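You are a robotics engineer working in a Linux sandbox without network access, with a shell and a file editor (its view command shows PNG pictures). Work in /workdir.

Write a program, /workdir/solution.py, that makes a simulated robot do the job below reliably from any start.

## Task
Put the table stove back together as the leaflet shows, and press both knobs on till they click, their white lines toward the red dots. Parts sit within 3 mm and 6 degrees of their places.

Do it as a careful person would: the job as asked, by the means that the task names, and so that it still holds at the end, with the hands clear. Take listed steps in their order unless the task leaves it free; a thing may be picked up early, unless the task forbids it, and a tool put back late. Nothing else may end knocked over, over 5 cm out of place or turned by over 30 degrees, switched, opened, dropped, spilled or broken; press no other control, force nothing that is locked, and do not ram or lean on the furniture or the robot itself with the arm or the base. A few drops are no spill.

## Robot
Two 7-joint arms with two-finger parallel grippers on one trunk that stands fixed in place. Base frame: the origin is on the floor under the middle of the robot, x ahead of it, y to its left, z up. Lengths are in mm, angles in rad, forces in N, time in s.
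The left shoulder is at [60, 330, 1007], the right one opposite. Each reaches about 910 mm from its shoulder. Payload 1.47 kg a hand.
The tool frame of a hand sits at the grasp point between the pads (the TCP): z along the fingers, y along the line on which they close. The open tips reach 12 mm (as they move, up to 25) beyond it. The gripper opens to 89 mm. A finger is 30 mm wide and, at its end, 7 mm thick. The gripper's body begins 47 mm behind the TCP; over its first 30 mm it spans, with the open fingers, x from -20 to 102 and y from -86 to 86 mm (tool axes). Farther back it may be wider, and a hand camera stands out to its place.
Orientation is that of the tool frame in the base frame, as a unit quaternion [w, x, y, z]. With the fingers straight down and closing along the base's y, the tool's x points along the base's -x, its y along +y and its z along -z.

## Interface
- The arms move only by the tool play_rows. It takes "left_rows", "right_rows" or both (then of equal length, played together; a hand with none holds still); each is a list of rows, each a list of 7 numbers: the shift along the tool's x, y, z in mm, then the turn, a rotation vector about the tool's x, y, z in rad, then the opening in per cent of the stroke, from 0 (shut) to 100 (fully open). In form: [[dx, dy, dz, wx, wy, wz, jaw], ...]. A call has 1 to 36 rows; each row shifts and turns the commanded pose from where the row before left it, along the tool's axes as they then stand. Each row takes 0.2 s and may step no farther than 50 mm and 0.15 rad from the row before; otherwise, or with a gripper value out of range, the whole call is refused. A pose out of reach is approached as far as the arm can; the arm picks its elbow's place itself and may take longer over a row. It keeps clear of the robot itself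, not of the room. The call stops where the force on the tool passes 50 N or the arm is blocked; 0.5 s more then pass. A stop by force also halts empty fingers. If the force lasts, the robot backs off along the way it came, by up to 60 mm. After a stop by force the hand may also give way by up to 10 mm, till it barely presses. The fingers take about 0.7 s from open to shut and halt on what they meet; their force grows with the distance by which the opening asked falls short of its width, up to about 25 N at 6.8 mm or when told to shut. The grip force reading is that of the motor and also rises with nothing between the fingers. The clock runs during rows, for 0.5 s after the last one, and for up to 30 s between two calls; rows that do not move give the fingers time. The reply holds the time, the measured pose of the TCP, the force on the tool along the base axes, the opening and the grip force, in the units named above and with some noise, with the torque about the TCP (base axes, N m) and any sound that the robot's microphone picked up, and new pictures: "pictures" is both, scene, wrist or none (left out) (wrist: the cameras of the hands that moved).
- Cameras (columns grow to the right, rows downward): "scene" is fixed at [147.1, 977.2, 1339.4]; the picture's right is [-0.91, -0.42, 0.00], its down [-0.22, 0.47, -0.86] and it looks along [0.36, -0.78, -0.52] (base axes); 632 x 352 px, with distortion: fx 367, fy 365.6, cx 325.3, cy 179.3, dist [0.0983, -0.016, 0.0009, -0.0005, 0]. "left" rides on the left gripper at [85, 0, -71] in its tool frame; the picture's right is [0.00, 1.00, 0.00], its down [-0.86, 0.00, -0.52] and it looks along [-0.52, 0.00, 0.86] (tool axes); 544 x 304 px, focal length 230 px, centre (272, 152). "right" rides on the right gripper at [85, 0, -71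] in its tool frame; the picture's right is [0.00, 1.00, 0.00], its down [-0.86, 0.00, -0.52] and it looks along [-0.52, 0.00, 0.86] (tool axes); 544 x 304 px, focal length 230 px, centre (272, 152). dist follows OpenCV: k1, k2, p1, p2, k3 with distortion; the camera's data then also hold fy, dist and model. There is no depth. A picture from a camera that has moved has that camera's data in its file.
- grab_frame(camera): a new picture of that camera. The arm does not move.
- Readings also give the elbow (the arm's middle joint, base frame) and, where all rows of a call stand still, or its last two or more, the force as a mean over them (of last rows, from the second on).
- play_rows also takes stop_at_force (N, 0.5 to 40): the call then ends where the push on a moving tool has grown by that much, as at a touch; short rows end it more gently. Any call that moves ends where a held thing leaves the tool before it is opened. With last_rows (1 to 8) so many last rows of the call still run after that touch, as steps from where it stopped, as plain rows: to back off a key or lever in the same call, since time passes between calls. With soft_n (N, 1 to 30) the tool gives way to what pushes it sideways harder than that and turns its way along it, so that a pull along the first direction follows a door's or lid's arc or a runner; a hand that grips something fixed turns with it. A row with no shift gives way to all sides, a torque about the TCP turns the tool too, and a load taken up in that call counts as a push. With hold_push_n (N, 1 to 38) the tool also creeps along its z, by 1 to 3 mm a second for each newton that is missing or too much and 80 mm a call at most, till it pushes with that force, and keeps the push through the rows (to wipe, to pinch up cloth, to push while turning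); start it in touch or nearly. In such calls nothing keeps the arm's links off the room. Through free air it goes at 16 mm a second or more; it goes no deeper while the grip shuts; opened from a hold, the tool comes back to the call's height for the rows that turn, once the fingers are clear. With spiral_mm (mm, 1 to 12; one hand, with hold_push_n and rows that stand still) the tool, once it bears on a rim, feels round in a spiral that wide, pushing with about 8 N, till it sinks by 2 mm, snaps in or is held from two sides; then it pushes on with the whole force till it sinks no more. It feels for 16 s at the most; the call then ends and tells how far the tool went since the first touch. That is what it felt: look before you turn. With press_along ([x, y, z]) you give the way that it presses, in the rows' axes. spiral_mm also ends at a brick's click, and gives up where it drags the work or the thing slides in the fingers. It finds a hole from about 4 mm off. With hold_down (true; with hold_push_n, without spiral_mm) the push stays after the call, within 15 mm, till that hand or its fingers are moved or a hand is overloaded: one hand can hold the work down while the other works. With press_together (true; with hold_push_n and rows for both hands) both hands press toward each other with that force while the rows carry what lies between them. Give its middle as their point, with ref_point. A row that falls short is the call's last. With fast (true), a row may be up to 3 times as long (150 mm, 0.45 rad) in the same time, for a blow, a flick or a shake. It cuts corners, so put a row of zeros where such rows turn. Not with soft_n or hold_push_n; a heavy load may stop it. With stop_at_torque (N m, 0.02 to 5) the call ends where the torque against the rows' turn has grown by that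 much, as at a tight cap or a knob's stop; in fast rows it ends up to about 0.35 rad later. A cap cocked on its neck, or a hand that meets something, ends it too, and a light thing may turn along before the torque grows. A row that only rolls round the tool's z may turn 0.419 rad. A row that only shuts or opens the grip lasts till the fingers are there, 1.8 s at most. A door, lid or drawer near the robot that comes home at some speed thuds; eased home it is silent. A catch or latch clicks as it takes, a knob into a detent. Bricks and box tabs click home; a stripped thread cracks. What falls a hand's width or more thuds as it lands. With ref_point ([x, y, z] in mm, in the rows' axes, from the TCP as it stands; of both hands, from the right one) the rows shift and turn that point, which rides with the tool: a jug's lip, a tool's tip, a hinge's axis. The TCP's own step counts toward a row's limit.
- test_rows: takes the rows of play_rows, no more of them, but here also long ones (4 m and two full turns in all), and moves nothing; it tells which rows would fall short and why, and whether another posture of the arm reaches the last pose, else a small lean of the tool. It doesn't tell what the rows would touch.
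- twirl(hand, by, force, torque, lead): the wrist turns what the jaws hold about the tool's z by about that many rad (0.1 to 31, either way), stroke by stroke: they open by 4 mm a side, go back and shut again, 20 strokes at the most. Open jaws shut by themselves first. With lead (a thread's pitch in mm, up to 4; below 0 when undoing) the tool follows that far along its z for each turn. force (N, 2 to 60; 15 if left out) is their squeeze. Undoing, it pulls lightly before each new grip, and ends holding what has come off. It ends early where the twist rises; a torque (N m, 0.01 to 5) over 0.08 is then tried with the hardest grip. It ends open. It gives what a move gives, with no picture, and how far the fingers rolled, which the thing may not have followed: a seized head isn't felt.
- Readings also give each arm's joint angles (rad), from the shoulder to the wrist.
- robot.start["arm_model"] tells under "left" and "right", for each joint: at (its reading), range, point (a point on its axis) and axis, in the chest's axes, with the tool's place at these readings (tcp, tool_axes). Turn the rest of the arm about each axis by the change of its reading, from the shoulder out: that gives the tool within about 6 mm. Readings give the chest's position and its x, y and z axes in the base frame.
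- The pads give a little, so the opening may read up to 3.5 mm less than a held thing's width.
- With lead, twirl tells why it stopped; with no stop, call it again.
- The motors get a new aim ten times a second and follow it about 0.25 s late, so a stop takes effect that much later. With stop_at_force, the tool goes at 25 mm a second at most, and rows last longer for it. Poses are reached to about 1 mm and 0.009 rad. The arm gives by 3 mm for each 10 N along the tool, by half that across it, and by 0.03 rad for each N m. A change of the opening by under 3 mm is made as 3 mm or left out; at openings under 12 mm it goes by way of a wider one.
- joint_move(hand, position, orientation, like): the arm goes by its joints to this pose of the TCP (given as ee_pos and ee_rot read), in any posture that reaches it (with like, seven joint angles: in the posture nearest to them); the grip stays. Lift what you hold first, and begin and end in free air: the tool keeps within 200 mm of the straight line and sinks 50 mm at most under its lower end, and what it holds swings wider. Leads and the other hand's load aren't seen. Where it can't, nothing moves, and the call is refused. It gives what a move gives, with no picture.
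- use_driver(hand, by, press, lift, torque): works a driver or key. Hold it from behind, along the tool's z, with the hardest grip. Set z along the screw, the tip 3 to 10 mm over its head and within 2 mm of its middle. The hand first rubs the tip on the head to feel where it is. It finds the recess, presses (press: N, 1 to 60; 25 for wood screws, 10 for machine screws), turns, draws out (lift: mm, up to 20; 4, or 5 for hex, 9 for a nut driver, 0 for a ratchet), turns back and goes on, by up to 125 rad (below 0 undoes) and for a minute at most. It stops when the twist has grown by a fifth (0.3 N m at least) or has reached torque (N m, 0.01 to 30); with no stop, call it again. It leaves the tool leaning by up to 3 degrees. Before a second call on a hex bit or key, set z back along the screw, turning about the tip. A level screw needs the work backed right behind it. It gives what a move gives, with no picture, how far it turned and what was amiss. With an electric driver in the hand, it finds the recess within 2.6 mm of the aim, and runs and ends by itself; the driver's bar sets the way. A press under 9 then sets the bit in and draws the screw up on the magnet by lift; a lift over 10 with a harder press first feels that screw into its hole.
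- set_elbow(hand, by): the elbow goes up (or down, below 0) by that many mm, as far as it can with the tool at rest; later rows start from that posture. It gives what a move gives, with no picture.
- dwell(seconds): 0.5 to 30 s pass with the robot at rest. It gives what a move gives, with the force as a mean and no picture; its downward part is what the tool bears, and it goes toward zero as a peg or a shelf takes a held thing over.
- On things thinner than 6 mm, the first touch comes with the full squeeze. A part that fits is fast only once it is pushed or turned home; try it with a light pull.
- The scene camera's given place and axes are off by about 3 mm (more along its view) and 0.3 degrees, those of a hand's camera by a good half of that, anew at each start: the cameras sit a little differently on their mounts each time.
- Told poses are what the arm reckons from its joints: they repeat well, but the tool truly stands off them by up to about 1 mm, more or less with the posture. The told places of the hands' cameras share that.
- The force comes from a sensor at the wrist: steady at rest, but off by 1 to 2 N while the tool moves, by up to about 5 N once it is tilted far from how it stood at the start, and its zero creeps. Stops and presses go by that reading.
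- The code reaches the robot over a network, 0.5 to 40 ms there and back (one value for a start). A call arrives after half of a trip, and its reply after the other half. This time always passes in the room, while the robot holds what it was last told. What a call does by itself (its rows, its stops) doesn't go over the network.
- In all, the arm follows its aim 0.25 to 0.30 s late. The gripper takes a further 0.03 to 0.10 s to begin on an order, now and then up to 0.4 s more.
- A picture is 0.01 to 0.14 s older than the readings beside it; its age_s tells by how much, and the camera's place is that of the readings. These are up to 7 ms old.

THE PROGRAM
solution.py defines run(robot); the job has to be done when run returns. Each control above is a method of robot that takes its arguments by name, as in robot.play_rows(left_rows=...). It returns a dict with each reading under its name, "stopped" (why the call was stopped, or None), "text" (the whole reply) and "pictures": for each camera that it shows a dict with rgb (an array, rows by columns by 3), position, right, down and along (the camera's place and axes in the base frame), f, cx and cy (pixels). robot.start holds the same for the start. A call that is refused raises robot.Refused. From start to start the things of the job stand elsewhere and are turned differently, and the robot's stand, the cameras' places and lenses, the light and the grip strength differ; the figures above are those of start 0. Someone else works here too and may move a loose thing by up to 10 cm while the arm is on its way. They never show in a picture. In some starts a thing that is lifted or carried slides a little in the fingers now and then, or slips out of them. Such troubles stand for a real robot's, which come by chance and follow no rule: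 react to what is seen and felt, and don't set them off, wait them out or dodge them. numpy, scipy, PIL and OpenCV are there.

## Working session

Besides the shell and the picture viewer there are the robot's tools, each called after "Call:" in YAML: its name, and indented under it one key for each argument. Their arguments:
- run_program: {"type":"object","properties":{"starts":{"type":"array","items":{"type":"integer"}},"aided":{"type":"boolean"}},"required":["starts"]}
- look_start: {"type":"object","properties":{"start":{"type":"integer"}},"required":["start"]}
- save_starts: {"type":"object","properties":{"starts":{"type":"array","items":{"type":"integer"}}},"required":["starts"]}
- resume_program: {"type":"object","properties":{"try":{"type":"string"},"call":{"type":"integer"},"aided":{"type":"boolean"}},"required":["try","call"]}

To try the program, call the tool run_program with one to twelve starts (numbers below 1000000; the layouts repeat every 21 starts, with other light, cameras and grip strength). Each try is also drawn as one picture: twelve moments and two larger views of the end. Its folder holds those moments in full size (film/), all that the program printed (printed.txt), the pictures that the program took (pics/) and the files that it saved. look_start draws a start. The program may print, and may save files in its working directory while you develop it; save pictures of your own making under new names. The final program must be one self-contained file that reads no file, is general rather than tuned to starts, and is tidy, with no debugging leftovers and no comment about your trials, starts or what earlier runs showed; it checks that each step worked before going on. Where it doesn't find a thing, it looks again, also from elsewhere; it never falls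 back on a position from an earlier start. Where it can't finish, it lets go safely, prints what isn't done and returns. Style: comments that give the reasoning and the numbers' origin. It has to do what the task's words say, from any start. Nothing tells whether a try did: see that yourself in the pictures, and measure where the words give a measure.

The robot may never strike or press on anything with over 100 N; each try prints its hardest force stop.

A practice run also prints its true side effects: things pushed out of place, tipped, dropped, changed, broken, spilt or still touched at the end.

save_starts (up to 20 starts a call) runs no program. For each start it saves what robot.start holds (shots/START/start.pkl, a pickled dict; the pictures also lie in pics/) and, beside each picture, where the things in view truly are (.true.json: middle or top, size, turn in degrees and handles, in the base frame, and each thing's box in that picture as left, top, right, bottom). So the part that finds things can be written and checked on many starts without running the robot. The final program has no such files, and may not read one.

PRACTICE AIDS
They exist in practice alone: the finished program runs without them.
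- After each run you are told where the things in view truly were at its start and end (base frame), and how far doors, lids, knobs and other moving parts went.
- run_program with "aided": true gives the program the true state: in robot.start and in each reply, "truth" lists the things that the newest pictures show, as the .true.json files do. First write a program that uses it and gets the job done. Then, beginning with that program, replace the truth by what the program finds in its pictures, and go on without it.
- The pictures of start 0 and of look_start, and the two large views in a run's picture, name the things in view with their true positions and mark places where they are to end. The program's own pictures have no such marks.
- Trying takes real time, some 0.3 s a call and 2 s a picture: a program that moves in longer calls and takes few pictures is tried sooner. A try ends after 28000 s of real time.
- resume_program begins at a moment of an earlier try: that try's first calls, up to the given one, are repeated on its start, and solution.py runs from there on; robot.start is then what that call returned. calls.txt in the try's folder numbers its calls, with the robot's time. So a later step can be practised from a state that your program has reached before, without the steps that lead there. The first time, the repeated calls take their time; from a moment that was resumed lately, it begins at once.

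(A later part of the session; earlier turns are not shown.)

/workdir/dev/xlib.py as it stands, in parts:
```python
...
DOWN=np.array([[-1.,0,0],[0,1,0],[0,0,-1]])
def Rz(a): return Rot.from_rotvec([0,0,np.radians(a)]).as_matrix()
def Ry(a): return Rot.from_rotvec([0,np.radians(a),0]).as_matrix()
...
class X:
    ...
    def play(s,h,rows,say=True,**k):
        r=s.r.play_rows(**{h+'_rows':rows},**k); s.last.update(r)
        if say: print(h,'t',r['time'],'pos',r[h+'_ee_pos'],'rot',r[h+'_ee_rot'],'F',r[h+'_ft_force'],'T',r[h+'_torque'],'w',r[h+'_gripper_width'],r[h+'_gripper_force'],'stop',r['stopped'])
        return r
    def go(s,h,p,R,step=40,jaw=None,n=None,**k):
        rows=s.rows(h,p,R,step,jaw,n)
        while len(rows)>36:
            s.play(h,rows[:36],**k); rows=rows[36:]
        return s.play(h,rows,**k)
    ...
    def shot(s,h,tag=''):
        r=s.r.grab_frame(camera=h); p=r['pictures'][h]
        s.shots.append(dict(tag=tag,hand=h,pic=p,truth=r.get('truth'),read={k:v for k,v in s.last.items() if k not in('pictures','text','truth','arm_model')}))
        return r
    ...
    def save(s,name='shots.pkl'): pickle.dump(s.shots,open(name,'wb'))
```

View /workdir/view/a.png

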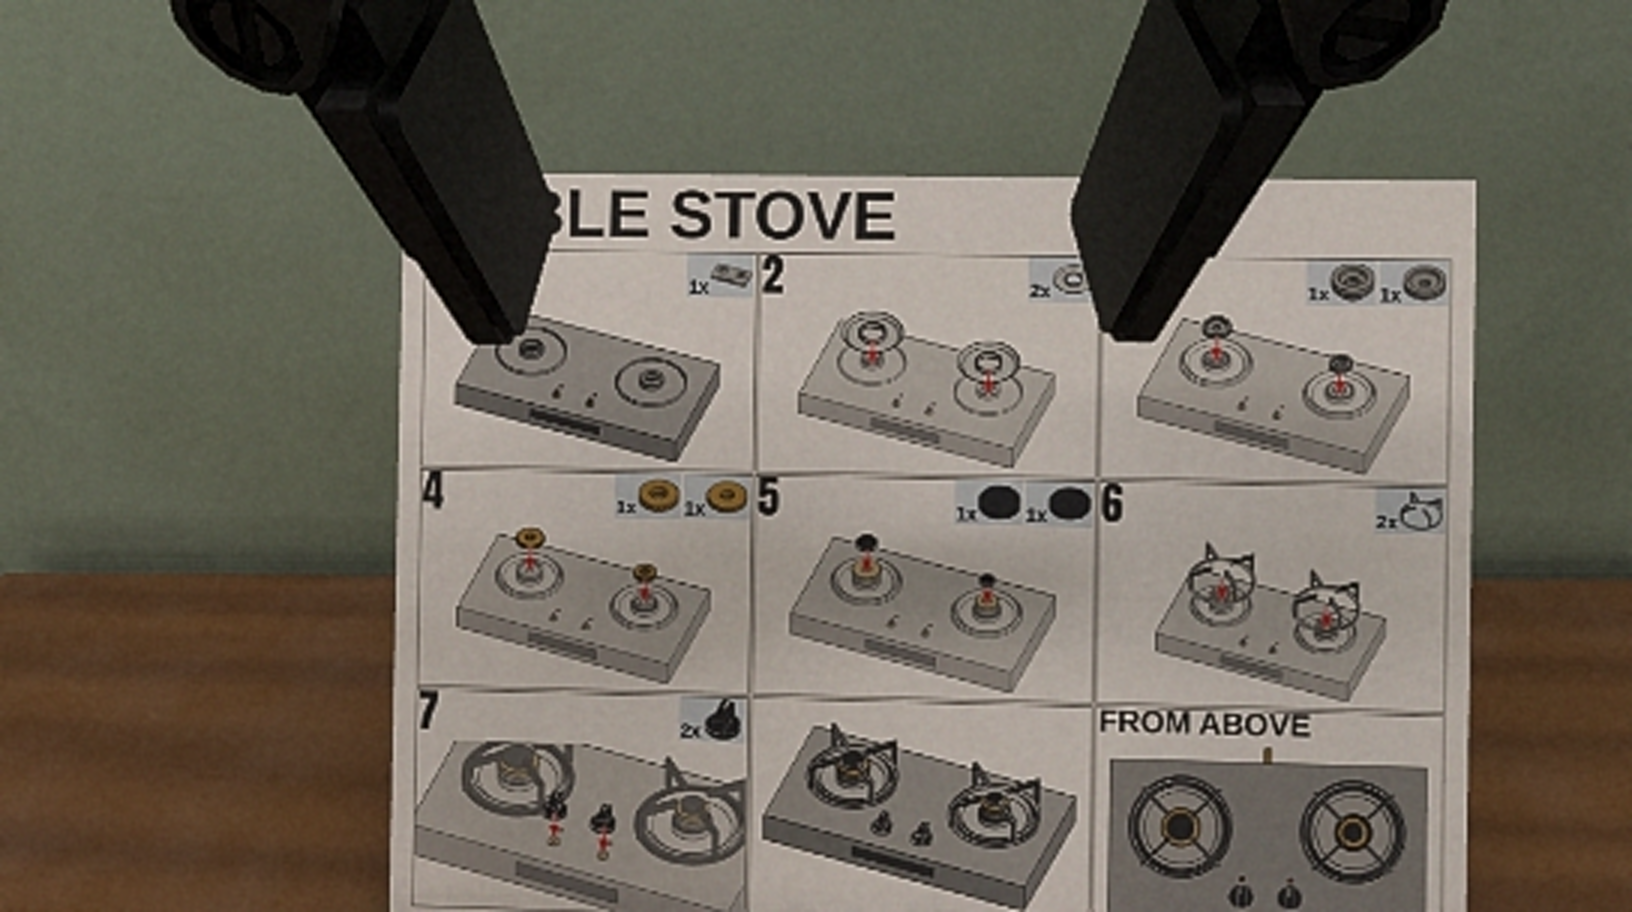

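```bash
cd /workdir && cat >> dev/xlib.py <<'E'
UP=Rz(180)@DOWN   # camera on the far side
def Rtool(yaw,tilt): return Rz(yaw)@Ry(-tilt)@UP
def flip(x,h,sign=-1):
    x.play(h,[[0,0,0,0,0,sign*np.pi/8,x.jaw[h]]]*8)
def look2(x,h,target,dist,tilt,yaw=0,tag='',off=0):
    # tilt: of the tool; target lies on the camera's axis (or 'off' degrees above it)
    R=Rtool(yaw,tilt)
    a=np.radians(31.15-off)
    al=R@np.array([-np.sin(a),0,np.cos(a)])
    cam=np.array(target,float)-al*dist
    x.go(h,cam-R@np.array([85,0,-71.]),R)
    t=x.last['text']
    for l in t.split('\n'):
        if 'reach' in l: print('   ',l)
    return x.shot(h,tag)
E
cat > dev/e2.py <<'E'
def run(robot):
    x=X(robot)
    x.go('right',[352,-400,1100],DOWN)
    print(x.last['text'])
    flip(x,'left'); print(x.last['text'])
    b=np.array([860,52,740.]); up=np.array([0.48,0,0.877])
    x.go('left',[650,200,1050],Rtool(-10,60))
    for v,y in ((200,130),(200,0),(200,-120),(130,-120),(130,0),(130,130),(60,130),(60,0),(60,-130)):
        look2(x,'left',b+up*v+[0,y,0],150 if v>100 else 160,85 if v>100 else 70,yaw=-20 if y<=0 else 0,tag='leaf',off=0)
    x.go('left',[600,200,1000],Rtool(-20,30))
    x.save()
E
cat dev/xlib.py dev/e2.py > solution.py
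```

```text
(no output)
```

Call:
run_program:
  starts: [0]
  aided: true

```text
start 0: the program ran to its end; ended at 20 s after 22 calls; force stops 0; side effects: none; picture: runs/004_start0/film.png
truly, at the start (base frame, mm): drip dish middle [547.0, 513.0, 746.0], turned -134.0 degrees; large burner cup middle [463.0, 150.0, 752.0], turned -73.0 degrees; large burner ring middle [458.0, 48.0, 748.0], turned -122.0 degrees; large burner cap middle [457.0, -118.0, 748.0], turned -112.0 degrees; pan support middle [759.0, 481.0, 769.0], turned -78.0 degrees; drip dish middle [535.0, -450.0, 746.0], turned -34.0 degrees; small burner cup middle [444.0, -41.0, 752.0], turned -112.0 degrees; small burner ring middle [449.0, -187.0, 748.0], turned -86.0 degrees; small burner cap middle [429.0, 238.0, 748.0], turned -72.0 degrees; pan support middle [745.0, -411.0, 769.0], turned 17.0 degrees; stove knob middle [619.0, 344.0, 752.0], turned 118.0 degrees; stove knob middle [465.0, -285.0, 752.0], turned -77.0 degrees; table stove middle [652.0, 0.0, 783.0], turned -90.0 degrees
truly, at the end (base frame, mm): drip dish middle [547.0, 513.0, 746.0], turned -134.0 degrees; large burner cup middle [463.0, 150.0, 752.0], turned -73.0 degrees; large burner ring middle [458.0, 48.0, 748.0], turned -122.0 degrees; large burner cap middle [457.0, -118.0, 748.0], turned -112.0 degrees; pan support middle [759.0, 481.0, 769.0], turned -78.0 degrees; drip dish middle [535.0, -450.0, 746.0], turned -34.0 degrees; small burner cup middle [444.0, -41.0, 752.0], turned -112.0 degrees; small burner ring middle [449.0, -187.0, 748.0], turned -86.0 degrees; small burner cap middle [429.0, 238.0, 748.0], turned -72.0 degrees; pan support middle [745.0, -411.0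, 769.0], turned 17.0 degrees; stove knob middle [619.0, 344.0, 752.0], turned 118.0 degrees; stove knob middle [465.0, -285.0, 752.0], turned -77.0 degrees; table stove middle [654.0, 3.0, 783.0], turned -90.0 degrees; leaflet middle [953.0, 51.0, 873.0], turned -92.0 degrees
.001, 0.675] F [0.9, 0.1, 1.4] T [-0.01, 0.16, -0.07] w 88.7 0.0 stop None
left t 10.8 pos [897.8, 95.4, 942.6] rot [0.071, 0.723, -0.082, 0.682] F [0.8, -0.7, -1.3] T [-0.02, -0.14, 0.04] w 88.7 0.1 stop stopped in row 3 (left hand): the arm was blocked (forearm on something outside); the commanded pose is now the measured one
    left hand out of reach, approached as far as the arm can: row 3 (row 3: joint 2, 5 at its end (1 is at the shoulder); short by 35.0 mm and 0.122 rad)
left t 11.6 pos [898.3, 88.8, 942.4] rot [0.075, 0.723, -0.084, 0.682] F [0.7, 1.0, -1.8] T [-0.05, -0.19, -0.11] w 88.7 0.0 stop stopped in row 2 (left hand): the arm was blocked; the commanded pose is now the measured one
    left hand out of reach, approached as far as the arm can: row 2 (row 2: the arm is stretched; short by 32.0 mm and 0.035 rad)
left t 12.5 pos [898.3, 88.2, 943.2] rot [0.074, 0.722, -0.083, 0.683] F [0.8, 0.4, -0.7] T [-0.03, -0.1, -0.07] w 88.7 0.1 stop stopped in row 2 (left hand): the arm was blocked; the commanded pose is now the measured one
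left t 13.8 pos [891.4, 74.5, 950.2] rot [0.078, 0.714, -0.089, 0.691] F [0.1, 0.1, -0.3] T [-0.01, -0.06, -0.02] w 88.7 0.0 stop stopped in row 2 (left hand): the arm was blocked (forearm on something outside); the commanded pose is now the measured one
    left hand out of reach, approached as far as the arm can: row 1 (row 1: joint 2, 5 at its end (1 is at the shoulder); short by 12.0 mm and 0.035 rad)
left t 14.8 pos [888.4, 95.7, 951.0] rot [0.063, 0.712, -0.069, 0.696] F [0.5, 0.5, -0.9] T [-0.03, -0.13, -0.07] w 88.7 0.0 stop stopped in row 3 (left hand): the arm was blocked; the commanded pose is now the measured one
left t 15.6 pos [884.1, 99.5, 947.5] rot [0.061, 0.717, -0.066, 0.691] F [0.4, 0.3, -0.6] T [-0.01, -0.08, -0.05] w 88.7 0.1 stop stopped in row 2 (left hand): the arm was blocked; the commanded pose is now the measured one
left t 16.5 pos [879.5, 100.6, 939.0] rot [0.064, 0.726, -0.069, 0.682] F [0.6, 0.8, -1.2] T [-0.03, -0.13, -0.1] w 88.7 0.0 stop stopped in row 2 (left hand): the arm was blocked; the commanded pose is now the measured one
left t 17.4 pos [877.5, 96.8, 937.7] rot [0.065, 0.726, -0.073, 0.68] F [0.3, 0.5, -0.6] T [-0.02, -0.08, -0.08] w 88.7 0.0 stop stopped in row 2 (left hand): the arm was blocked; the commanded pose is now the measured one
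left t 20.3 pos [600.6, 201.2, 1000.6] rot [0.045, 0.952, -0.166, 0.252] F [0.4, 0.5, 0.3] T [-0.06, 0.07, -0.04] w 88.7 0.1 stop None
```

```bash
cd /workdir && head -52 runs/004_start0/printed.txt | cut -c1-260
```

```text
right t 1.8 pos [351.6, -400.2, 1100.3] rot [0.001, 0.0, 1.0, 0.001] F [-0.1, 0.5, 0.7] T [-0.07, -0.01, 0.0] w 88.7 0.2 stop None
time: 1.8
left_ee_pos: [412.8, 210.0, 1059.4]
left_ee_rot: [0.0, 0.0, 1.0, 0.0]
left_ft_force: [-0.1, 0.1, 0.1]
left_torque: [-0.02, -0.01, 0.0]
left_gripper_width: 88.7
left_gripper_force: 0.0
left_joint angles: [0.656, -0.377, -0.271, 2.135, -0.101, 1.372, -2.717]
left_elbow: [19.9, 377.9, 1298.1]
right_ee_pos: [351.6, -400.2, 1100.3]
right_ee_rot: [0.001, 0.0, 1.0, 0.001]
right_ft_force: [-0.1, 0.5, 0.7]
right_torque: [-0.07, -0.01, 0.0]
right_gripper_width: 88.7
right_gripper_force: 0.2
right_joint angles: [0.904, -0.888, -0.66, 2.155, -0.501, 1.731, -2.782]
right_elbow: [-39.0, -508.0, 1224.2]
right joints allow a turn about the tool's z of: [6.283, -1.222]
chest position: [0.1, 0.0, 1007.1]
chest axes: [[1.0, -0.0001, 0.0], [0.0001, 1.0, -0.0001], [0.0, 0.0001, 1.0]]
left t 3.9 pos [413.0, 209.6, 1059.6] rot [0.001, 1.0, 0.003, -0.001] F [0.2, 0.2, 0.3] T [-0.04, 0.03, 0.0] w 88.7 0.0 stop None
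time: 3.9
left_ee_pos: [413.0, 209.6, 1059.6]
left_ee_rot: [0.001, 1.0, 0.003, -0.001]
left_ft_force: [0.2, 0.2, 0.3]
left_torque: [-0.04, 0.03, 0.0]
left_gripper_width: 88.7
left_gripper_force: 0.0
left_joint angles: [0.157, -0.363, 0.14, 2.133, 0.054, 1.37, 0.283]
left_elbow: [3.9, 331.0, 1299.0]
right_ee_pos: [351.8, -399.7, 1100.1]
right_ee_rot: [0.001, 0.0, 1.0, -0.001]
right_ft_force: [0.0, -0.1, 0.1]
right_torque: [0.01, 0.0, 0.0]
right_gripper_width: 88.7
right_gripper_force: 0.1
right_joint angles: [0.904, -0.885, -0.658, 2.155, -0.501, 1.731, -2.78]
right_elbow: [-39.0, -507.1, 1225.1]
left joints allow a turn about the tool's z of: [3.491, -3.84]
chest position: [0.1, -0.1, 1007.1]
chest axes: [[1.0, 0.0, 0.0], [0.0, 1.0, 0.0], [0.0, 0.0, 1.0]]
left t 7.4 pos [649.5, 199.8, 1050.4] rot [0.043, 0.862, -0.08, 0.499] F [0.7, 0.7, 0.0] T [-0.05, 0.06, -0.1] w 88.7 0.1 stop None
left t 9.6 pos [898.3, 180.6, 913.4] rot [0.003, 0.738, 0.001, 0.675] F [0.9, 0.1, 1.4] T [-0.01, 0.16, -0.07] w 88.7 0.0 stop None
left t 10.8 pos [897.8, 95.4, 942.6] rot [0.071, 0.723, -0.082, 0.682] F [0.8, -0.7, -1.3] T [-0.02, -0.14, 0.04] w 88.7 0.1 stop stopped in row 3 (left hand): the arm was blocked (forearm on something outside); the commanded pose is now the measured one
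    left hand out of reach, approached as far as the arm can: row 3 (row 3: joint 2, 5 at its end (1 is at the shoulder); short by 35.0 mm and 0.122 rad)
left t 11.6 pos [898.3, 88.8, 942.4] rot [0.075, 0.723, -0.084, 0.682] F [0.7, 1.0, -1.8] T [-0.05, -0.19, -0.11] w 88.7 0.0 stop stopped in row 2 (left hand): the arm was blocked; the commanded pose is now the measured one
    left hand out of reach, approached as far as the arm can: row 2 (row 2: the arm is stretched; short by 32.0 mm and 0.035 rad)
left t 12.5 pos [898.3, 88.2, 943.2] rot [0.074, 0.722, -0.083, 0.683] F [0.8, 0.4, -0.7] T [-0.03, -0.1, -0.07] w 88.7 0.1 stop stopped in row 2 (left hand): the arm was blocked; the commanded pose is now the measured one
left t 13.8 pos [891.4, 74.5, 950.2] rot [0.078, 0.714, -0.089, 0.691] F [0.1, 0.1, -0.3] T [-0.01, -0.06, -0.02] w 88.7 0.0 stop stopped in row 2 (left hand): the arm was blocked (forearm on something outside); the commanded pose is now the measured one
    left hand out of reach, approached as far as the arm can: row 1 (row 1: joint 2, 5 at its end (1 is at the shoulder); short by 12.0 mm and 0.035 rad)
left t 14.8 pos [888.4, 95.7, 951.0] rot [0.063, 0.712, -0.069, 0.696] F [0.5, 0.5, -0.9] T [-0.03, -0.13, -0.07] w 88.7 0.0 stop stopped in row 3 (left hand): the arm was blocked; the commanded pose is now the measured one
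```

View /workdir/runs/004_start0/film.png

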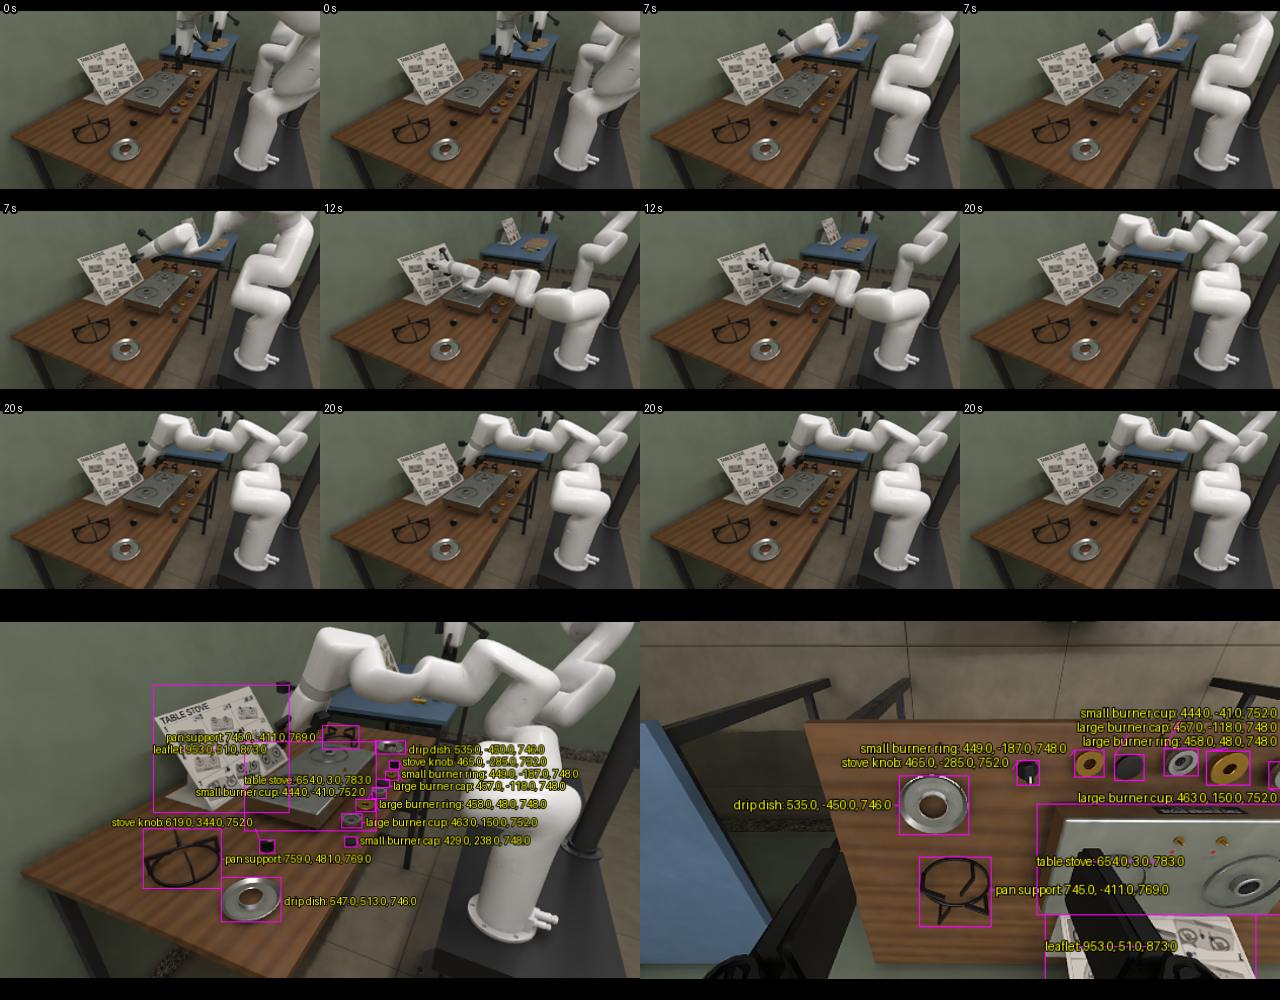

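```bash
cd /workdir && python3 - <<'E'
import pickle,cv2,numpy as np
S=pickle.load(open('runs/004_start0/shots.pkl','rb'))
ims=[cv2.resize(S[i]['pic']['rgb'][:,:,::-1],None,fx=2.5,fy=2.5,interpolation=cv2.INTER_CUBIC) for i in (0,8)]
cv2.imwrite('view/a.png',np.vstack(ims))
E
```

```text
(no output)
```

View /workdir/view/a.png

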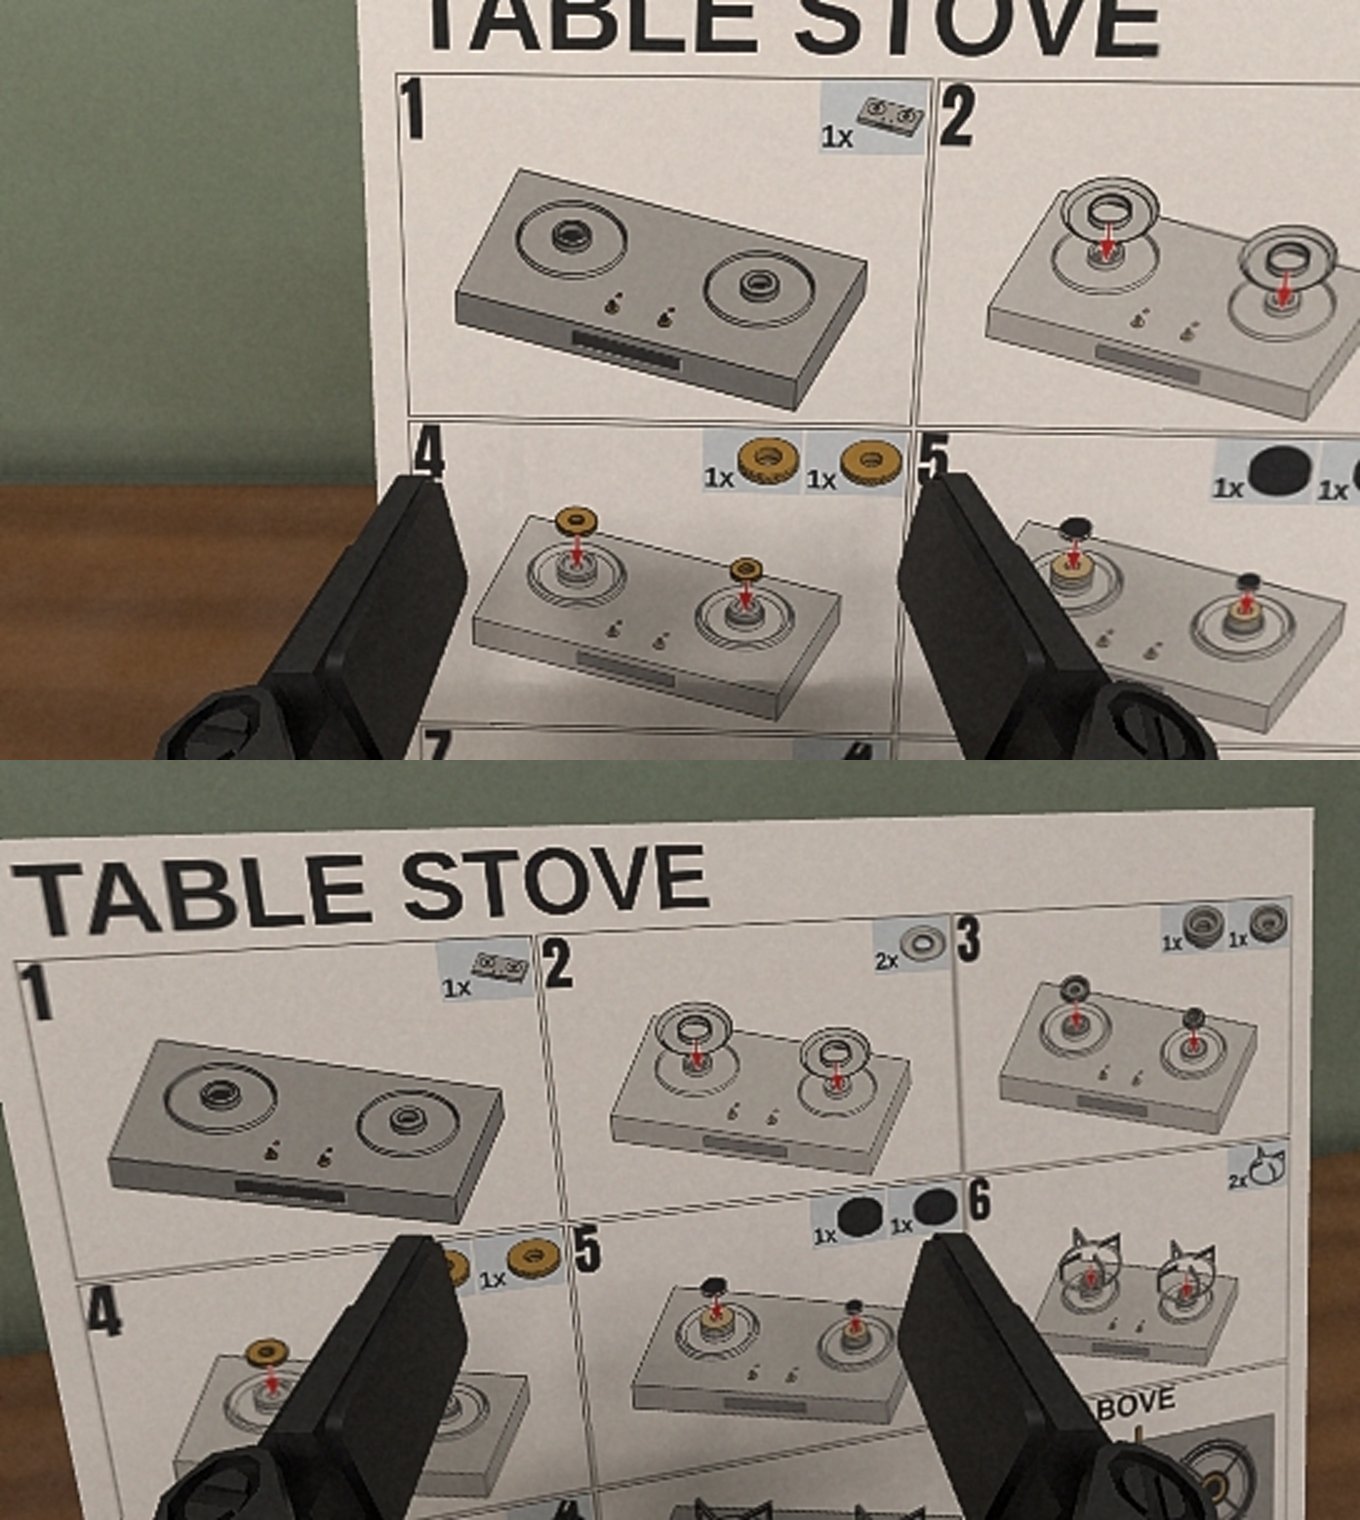

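```bash
cd /workdir && cat > dev/e3.py <<'E'
def run(robot):
    x=X(robot)
    x.go('right',[352,-400,1100],DOWN)
    flip(x,'left')
    L=lambda *a,**k: look2(x,'left',*a,**k)
    x.go('left',[450,250,1000],Rtool(0,31))
    L([463,150,764],150,31,tag='lcup'); L([458,48,756],150,31,tag='lring',yaw=-20)
    L([429,238,756],150,31,tag='scap')
    L([619,344,764],150,31,tag='knob')
    L([547,513,750],170,31,tag='dish')
    x.go('left',[650,480,950],Rtool(0,31))
    L([759,481,798],170,31,tag='supp')
    L([759,481,770],220,45,tag='supp2',off=25)
    x.go('left',[650,300,950],Rtool(0,31))
    L([675,115,820],170,31,yaw=-20,tag='seatL')
    L([675,115,820],170,45,yaw=-20,off=20,tag='seatL2')
    L([575,0,820],150,31,yaw=-30,tag='spind')
    L([575,0,820],160,45,yaw=-30,tag='spind2',off=25)
    L([885,180,785],200,50,yaw=0,tag='leaf7',off=22)
    L([885,50,785],200,50,yaw=-15,tag='leaf8',off=22)
    x.go('left',[450,400,1050],Rtool(0,0))
    flip(x,'right',1)
    L=lambda *a,**k: look2(x,'right',*a,**k)
    x.go('right',[450,-250,1000],Rtool(0,31))
    L([444,-41,764],150,31,tag='scup',yaw=20); L([457,-118,756],150,31,tag='lcap');L([449,-187,756],150,31,tag='sring');L([465,-285,764],150,31,tag='knob')
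    x.go('right',[500,-250,950],Rtool(0,31))
    L([675,-115,820],170,31,yaw=20,tag='seatR')
    L([880,-90,785],200,50,yaw=10,tag='leaf9',off=22)
    x.go('right',[450,-400,1050],Rtool(0,0))
    x.save()
E
cat dev/xlib.py dev/e3.py > solution.py
cat > dev/sheet.py <<'E'
import pickle,cv2,numpy as np,sys
# sheet.py run idx,idx,... scale cols [x0,y0,x1,y1] [gamma]
S=pickle.load(open(f'/workdir/runs/{sys.argv[1]}/shots.pkl','rb'))
idx=[int(i) for i in sys.argv[2].split(',')];sc=float(sys.argv[3]);cols=int(sys.argv[4])
box=[int(i) for i in sys.argv[5].split(',')] if len(sys.argv)>5 else [0,0,544,304]
g=float(sys.argv[6]) if len(sys.argv)>6 else 1
ims=[]
for i in idx:
    im=S[i]['pic']['rgb'][box[1]:box[3],box[0]:box[2],::-1]
    im=(255*(im/255.)**g).astype(np.uint8)
    im=cv2.resize(im,None,fx=sc,fy=sc,interpolation=cv2.INTER_CUBIC)
    cv2.putText(im,f"{i} {S[i]['tag']}",(5,18),0,0.6,(0,255,255),1);ims.append(im)
while len(ims)%cols: ims.append(ims[0]*0)
cv2.imwrite('/workdir/view/a.png',np.vstack([np.hstack(ims[i:i+cols]) for i in range(0,len(ims),cols)]))
E
```

```text
(no output)
```

Call:
run_program:
  starts: [0]
  aided: true

```text
start 0: the program ran to its end; ended at 48 s after 48 calls; force stops 3, the hardest at 50 N; side effects: none; picture: runs/005_start0/film.png
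truly, at the start (base frame, mm): drip dish middle [547.0, 513.0, 746.0], turned -134.0 degrees; large burner cup middle [463.0, 150.0, 752.0], turned -73.0 degrees; large burner ring middle [458.0, 48.0, 748.0], turned -122.0 degrees; large burner cap middle [457.0, -118.0, 748.0], turned -112.0 degrees; pan support middle [759.0, 481.0, 769.0], turned -78.0 degrees; drip dish middle [535.0, -450.0, 746.0], turned -34.0 degrees; small burner cup middle [444.0, -41.0, 752.0], turned -112.0 degrees; small burner ring middle [449.0, -187.0, 748.0], turned -86.0 degrees; small burner cap middle [429.0, 238.0, 748.0], turned -72.0 degrees; pan support middle [745.0, -411.0, 769.0], turned 17.0 degrees; stove knob middle [619.0, 344.0, 752.0], turned 118.0 degrees; stove knob middle [465.0, -285.0, 752.0], turned -77.0 degrees; table stove middle [652.0, 0.0, 783.0], turned -90.0 degrees
truly, at the end (base frame, mm): drip dish middle [547.0, 513.0, 746.0], turned -134.0 degrees; large burner cup middle [463.0, 150.0, 752.0], turned -73.0 degrees; large burner ring middle [458.0, 48.0, 748.0], turned -122.0 degrees; large burner cap middle [457.0, -118.0, 748.0], turned -112.0 degrees; pan support middle [759.0, 481.0, 769.0], turned -78.0 degrees; drip dish middle [535.0, -450.0, 746.0], turned -34.0 degrees; small burner cup middle [444.0, -41.0, 752.0], turned -112.0 degrees; small burner ring middle [449.0, -187.0, 748.0], turned -86.0 degrees; small burner cap middle [429.0, 238.0, 748.0], turned -72.0 degrees; pan support middle [745.0, -411.0, 769.0], turned 17.0 degrees; stove knob middle [619.0, 344.0, 752.0], turned 118.0 degrees; stove knob middle [465.0, -285.0, 752.0], turned -77.0 degrees
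] w 88.7 0.0 stop None
left t 23.5 pos [544.9, 18.0, 865.8] rot [0.069, 0.931, -0.248, 0.26] F [0.4, -0.1, 0.6] T [0.01, 0.09, -0.01] w 88.7 0.0 stop None
left t 24.7 pos [479.3, 56.1, 833.9] rot [0.101, 0.894, -0.238, 0.367] F [0.7, 0.9, 0.4] T [-0.1, 0.09, -0.13] w 88.7 0.0 stop None
left t 26.2 pos [594.8, 109.0, 833.1] rot [0.059, 0.908, -0.133, 0.392] F [2.3, -1.5, 2.3] T [0.02, -0.02, -0.18] w 88.7 0.0 stop stopped in row 6 (left hand): the force on the tool passed its limit at 50 N (the readings are from after the stop); the commanded pose is now the measured one
left t 27.3 pos [628.2, 105.9, 831.2] rot [0.055, 0.907, -0.126, 0.397] F [0.8, 0.5, 1.4] T [-0.05, 0.11, -0.1] w 88.7 0.0 stop stopped in row 3 (left hand): the force on the tool passed its limit at 50 N (the readings are from after the stop); the commanded pose is now the measured one
left t 30.1 pos [451.6, 400.5, 1049.1] rot [0.003, 1.0, -0.002, 0.002] F [0.3, 0.0, -0.3] T [-0.01, 0.04, 0.0] w 88.7 0.1 stop None
right t 32.2 pos [351.5, -400.0, 1100.4] rot [0.002, 1.0, -0.002, 0.002] F [-0.2, -0.4, -0.1] T [0.06, -0.01, -0.01] w 88.7 0.1 stop None
right t 33.9 pos [449.5, -249.7, 1000.7] rot [0.0, 0.964, 0.001, 0.266] F [0.0, 0.0, -0.1] T [0.0, -0.02, 0.0] w 88.7 0.0 stop None
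right t 36.2 pos [409.4, -52.7, 808.5] rot [-0.046, 0.948, 0.17, 0.264] F [0.2, 0.0, -0.1] T [-0.02, 0.03, 0.01] w 88.7 0.0 stop None
right t 37.3 pos [420.9, -118.4, 802.0] rot [-0.003, 0.964, -0.001, 0.266] F [0.1, 0.1, 0.0] T [-0.03, 0.03, -0.01] w 88.7 0.0 stop None
right t 38.2 pos [413.0, -186.3, 800.8] rot [0.001, 0.963, 0.0, 0.268] F [0.1, -0.4, 0.2] T [0.04, 0.05, 0.02] w 88.7 0.0 stop None
right t 40.0 pos [429.2, -285.5, 809.6] rot [-0.001, 0.964, -0.001, 0.266] F [-0.1, 0.1, 0.1] T [-0.03, 0.0, -0.01] w 88.7 0.1 stop None
right t 41.7 pos [499.1, -249.5, 950.1] rot [0.0, 0.964, 0.0, 0.267] F [0.3, 0.1, 0.0] T [-0.02, 0.04, -0.01] w 88.7 0.0 stop None
right t 43.3 pos [642.1, -127.8, 885.9] rot [-0.043, 0.949, 0.166, 0.265] F [0.3, 0.0, -0.2] T [-0.02, 0.01, 0.0] w 88.7 0.1 stop None
right t 44.8 pos [736.1, -111.9, 831.7] rot [-0.041, 0.913, 0.094, 0.395] F [0.5, 0.7, 0.4] T [-0.04, 0.07, -0.02] w 88.7 0.1 stop stopped in row 4 (right hand): the force on the tool passed its limit at 50 N (the readings are from after the stop); the commanded pose is now the measured one
right t 47.9 pos [448.3, -399.9, 1048.1] rot [-0.002, 1.0, -0.002, 0.002] F [0.1, -0.3, -0.1] T [0.03, 0.02, 0.0] w 88.7 0.0 stop None
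```

```bash
cd /workdir && python3 dev/sheet.py 005_start0 0,1,2,3,13,14,15,16 3 4 202,72,342,232 0.7; cp view/a.png view/b.png; python3 dev/sheet.py 005_start0 4,5,6,7,8,9 1.5 2
```

```text
(no output)
```

View /workdir/view/b.png

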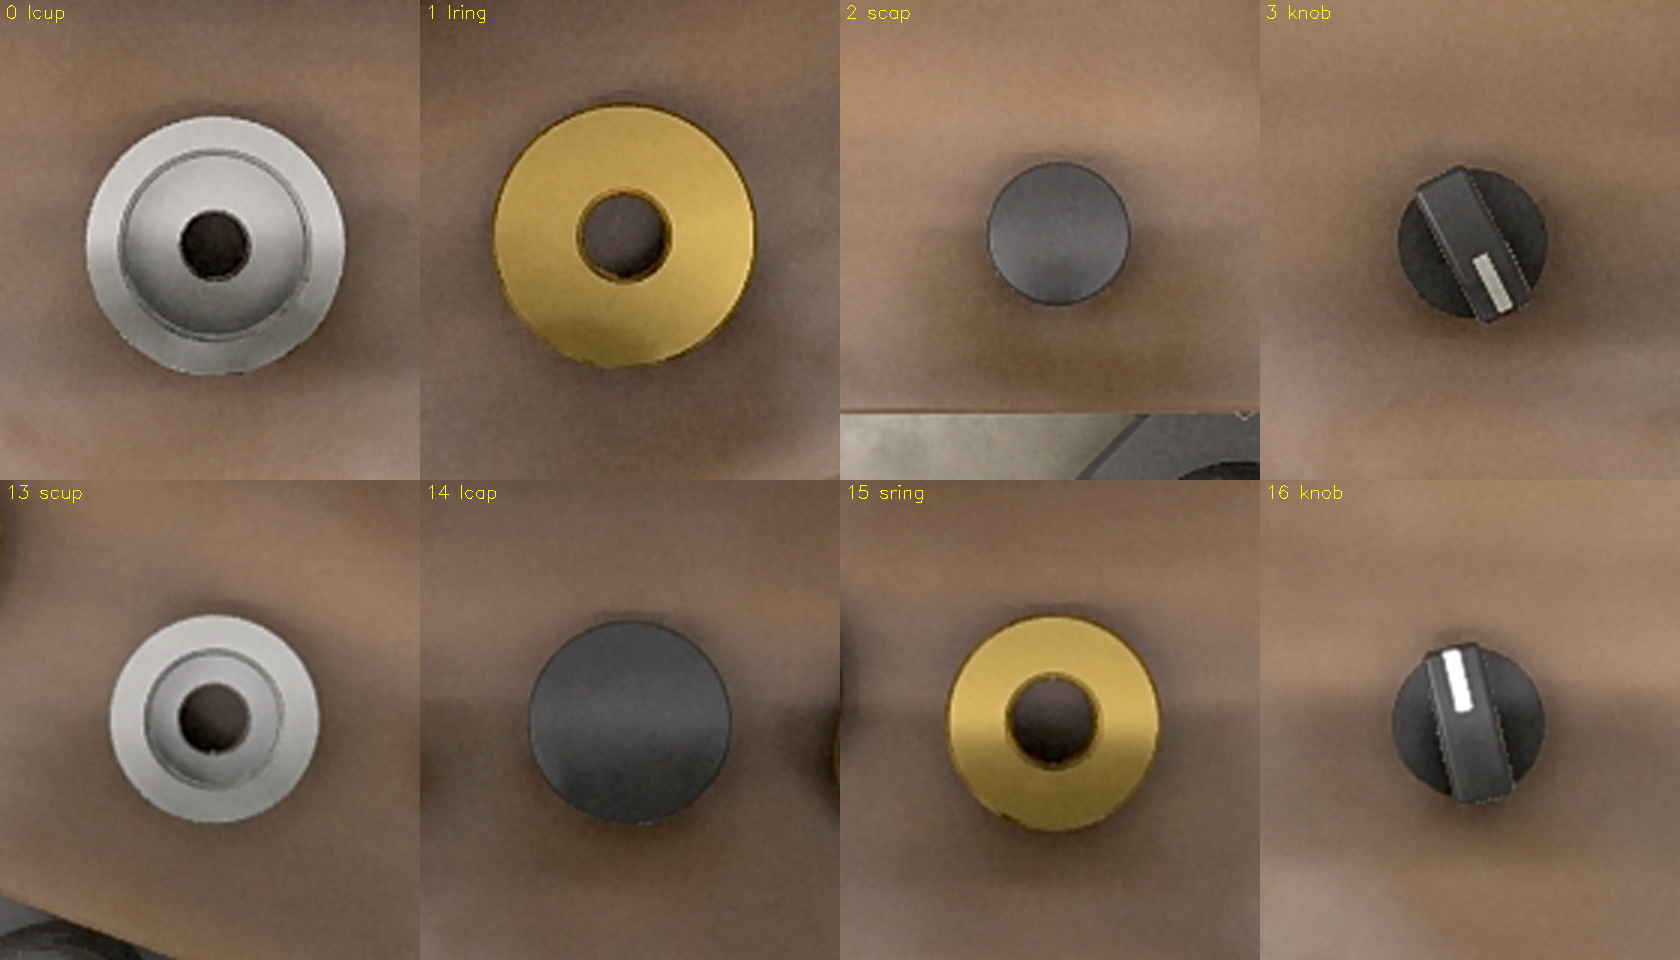

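View /workdir/view/a.png

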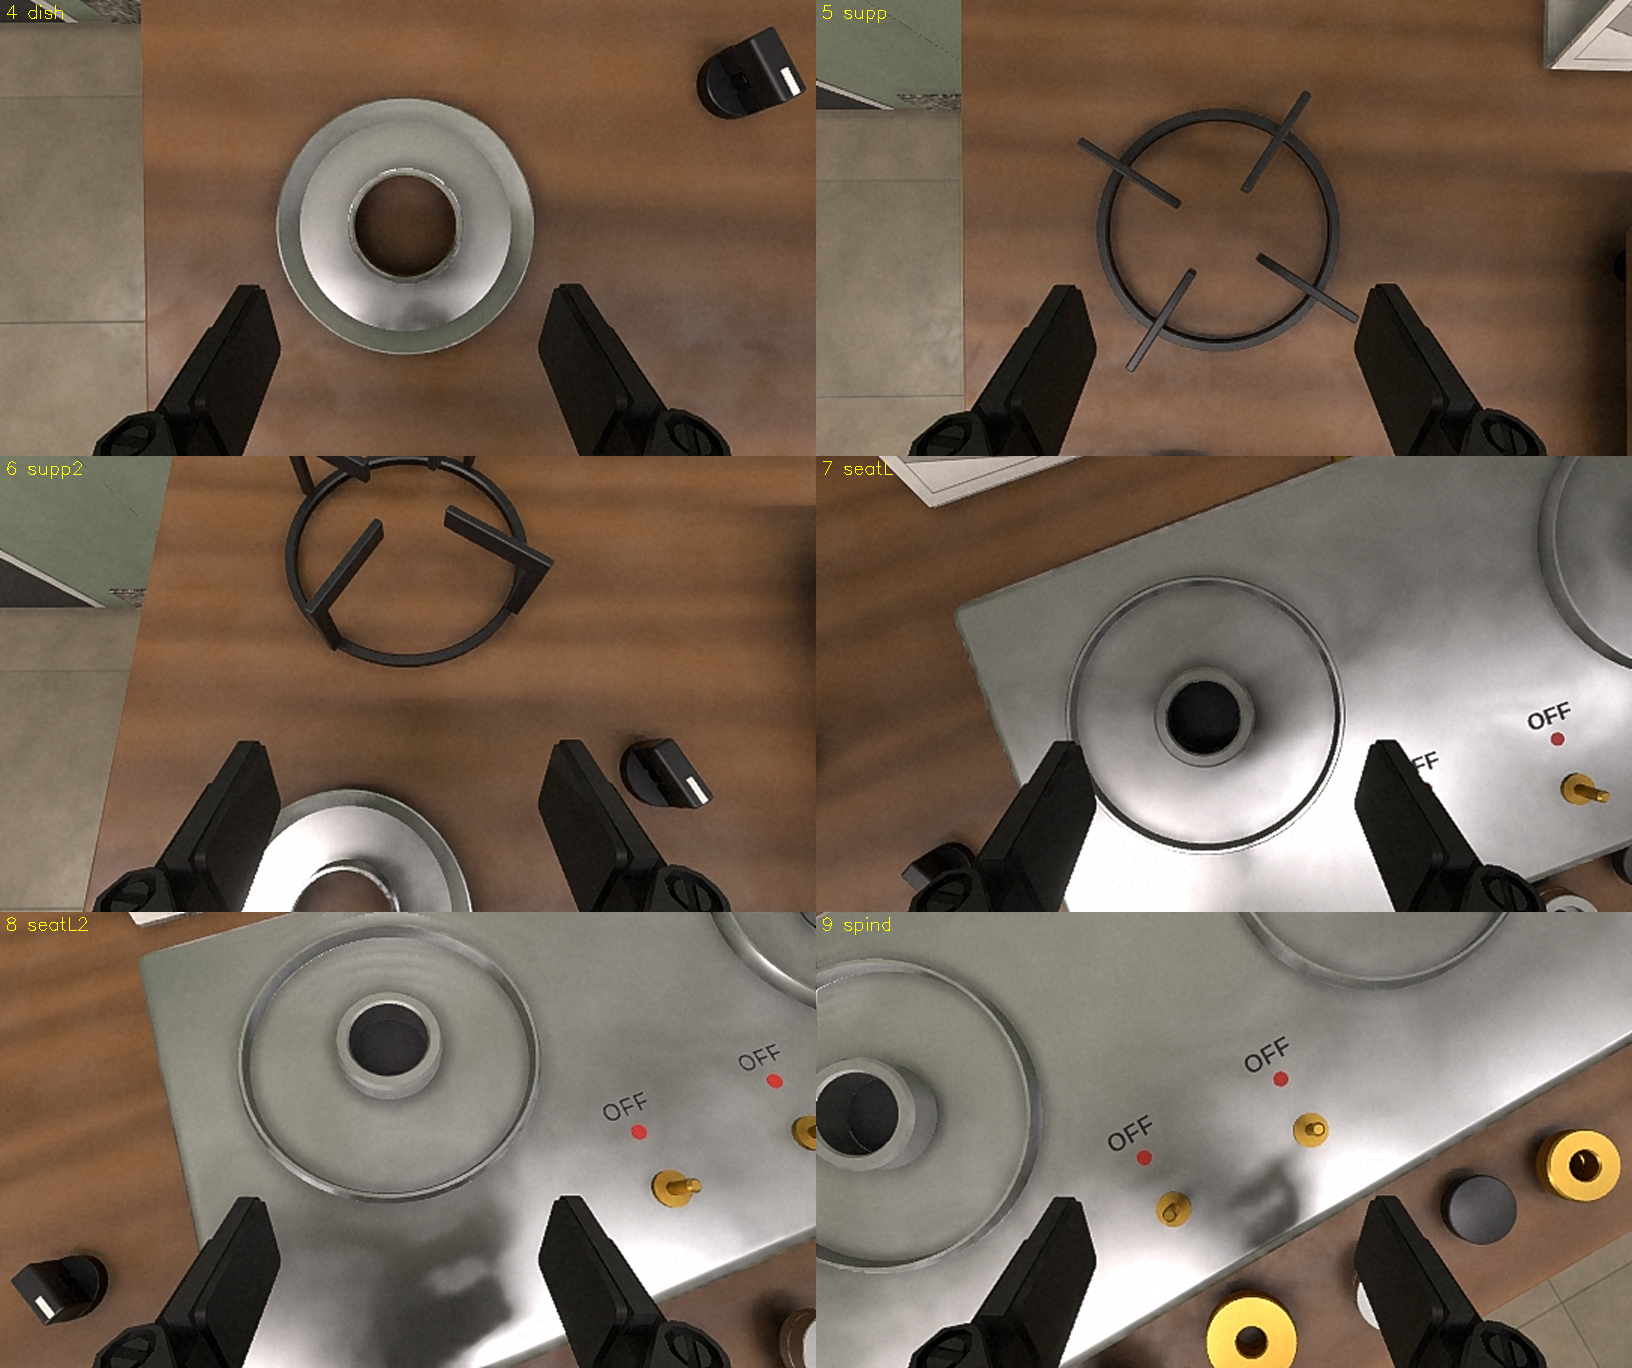

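```bash
cd /workdir && python3 dev/sheet.py 005_start0 10,18 3 1; python3 - <<'E'
import pickle
S=pickle.load(open('/workdir/runs/005_start0/shots.pkl','rb'))
print(S[9]['truth']); print(S[3]['truth'])
E
```

```text
[{'name': 'drip dish', 'centre': [547.0, 513.0, 746.0], 'size': [128.0, 128.0, 13.0], 'yaw': -134.0, 'tilt': 0, 'foot_top_z': [740.0, 753.0]}, {'name': 'large burner cup', 'centre': [463.0, 150.0, 752.0], 'size': [56.0, 56.0, 24.0], 'yaw': -73.0, 'tilt': 0, 'foot_top_z': [740.0, 764.0]}, {'name': 'large burner ring', 'centre': [458.0, 48.0, 748.0], 'size': [58.0, 58.0, 16.0], 'yaw': -122.0, 'tilt': 0, 'foot_top_z': [740.0, 756.0]}, {'name': 'large burner cap', 'centre': [457.0, -118.0, 748.0], 'size': [44.0, 44.0, 16.0], 'yaw': -112.0, 'tilt': 0, 'foot_top_z': [740.0, 756.0]}, {'name': 'pan support', 'centre': [759.0, 481.0, 769.0], 'size': [156.0, 156.0, 58.0], 'yaw': -78.0, 'tilt': 0, 'foot_top_z': [740.0, 798.0]}, {'name': 'drip dish', 'centre': [535.0, -450.0, 746.0], 'size': [128.0, 128.0, 13.0], 'yaw': -34.0, 'tilt': 0, 'foot_top_z': [740.0, 753.0]}, {'name': 'small burner cup', 'centre': [444.0, -41.0, 752.0], 'size': [44.0, 44.0, 24.0], 'yaw': -112.0, 'tilt': 0, 'foot_top_z': [740.0, 764.0]}, {'name': 'small burner ring', 'centre': [449.0, -187.0, 748.0], 'size': [46.0, 46.0, 16.0], 'yaw': -86.0, 'tilt': 0, 'foot_top_z': [740.0, 756.0]}, {'name': 'small burner cap', 'centre': [429.0, 238.0, 748.0], 'size': [32.0, 32.0, 16.0], 'yaw': -72.0, 'tilt': 0, 'foot_top_z': [740.0, 756.0]}, {'name': 'pan support', 'centre': [745.0, -411.0, 769.0], 'size': [156.0, 156.0, 58.0], 'yaw': 17.0, 'tilt': 0, 'foot_top_z': [740.0, 798.0]}, {'name': 'stove knob', 'centre': [619.0, 344.0, 752.0], 'size': [36.0, 36.0, 24.0], 'yaw': 118.0, 'tilt': 0, 'foot_top_z': [740.0,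 764.0]}, {'name': 'stove knob', 'centre': [465.0, -285.0, 752.0], 'size': [36.0, 36.0, 24.0], 'yaw': -77.0, 'tilt': 0, 'foot_top_z': [740.0, 764.0]}, {'name': 'table stove', 'centre': [652.0, 0.0, 783.0], 'size': [470.0, 267.0, 86.0], 'yaw': -90.0, 'tilt': 0, 'foot_top_z': [740.0, 826.0]}, {'name': 'leaflet', 'centre': [953.0, 51.0, 873.0], 'size': [420.0, 193.0, 265.0], 'yaw': -92.0, 'tilt': 0, 'foot_top_z': [740.0, 1005.0]}]
[{'name': 'drip dish', 'centre': [547.0, 513.0, 746.0], 'size': [128.0, 128.0, 13.0], 'yaw': -134.0, 'tilt': 0, 'foot_top_z': [740.0, 753.0]}, {'name': 'large burner cup', 'centre': [463.0, 150.0, 752.0], 'size': [56.0, 56.0, 24.0], 'yaw': -73.0, 'tilt': 0, 'foot_top_z': [740.0, 764.0]}, {'name': 'large burner ring', 'centre': [458.0, 48.0, 748.0], 'size': [58.0, 58.0, 16.0], 'yaw': -122.0, 'tilt': 0, 'foot_top_z': [740.0, 756.0]}, {'name': 'large burner cap', 'centre': [457.0, -118.0, 748.0], 'size': [44.0, 44.0, 16.0], 'yaw': -112.0, 'tilt': 0, 'foot_top_z': [740.0, 756.0]}, {'name': 'pan support', 'centre': [759.0, 481.0, 769.0], 'size': [156.0, 156.0, 58.0], 'yaw': -78.0, 'tilt': 0, 'foot_top_z': [740.0, 798.0]}, {'name': 'drip dish', 'centre': [535.0, -450.0, 746.0], 'size': [128.0, 128.0, 13.0], 'yaw': -34.0, 'tilt': 0, 'foot_top_z': [740.0, 753.0]}, {'name': 'small burner cup', 'centre': [444.0, -41.0, 752.0], 'size': [44.0, 44.0, 24.0], 'yaw': -112.0, 'tilt': 0, 'foot_top_z': [740.0, 764.0]}, {'name': 'small burner ring', 'centre': [449.0, -187.0, 748.0], 'size': [46.0, 46.0, 16.0], 'yaw': -86.0, 'tilt': 0, 'foot_top_z': [740.0, 756.0]}, {'name': 'small burner cap', 'centre': [429.0, 238.0, 748.0], 'size': [32.0, 32.0, 16.0], 'yaw': -72.0, 'tilt': 0, 'foot_top_z': [740.0, 756.0]}, {'name': 'pan support', 'centre': [745.0, -411.0, 769.0], 'size':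 [156.0, 156.0, 58.0], 'yaw': 17.0, 'tilt': 0, 'foot_top_z': [740.0, 798.0]}, {'name': 'stove knob', 'centre': [619.0, 344.0, 752.0], 'size': [36.0, 36.0, 24.0], 'yaw': 118.0, 'tilt': 0, 'foot_top_z': [740.0, 764.0]}, {'name': 'stove knob', 'centre': [465.0, -285.0, 752.0], 'size': [36.0, 36.0, 24.0], 'yaw': -77.0, 'tilt': 0, 'foot_top_z': [740.0, 764.0]}, {'name': 'table stove', 'centre': [652.0, 0.0, 783.0], 'size': [470.0, 267.0, 86.0], 'yaw': -90.0, 'tilt': 0, 'foot_top_z': [740.0, 826.0]}]
```

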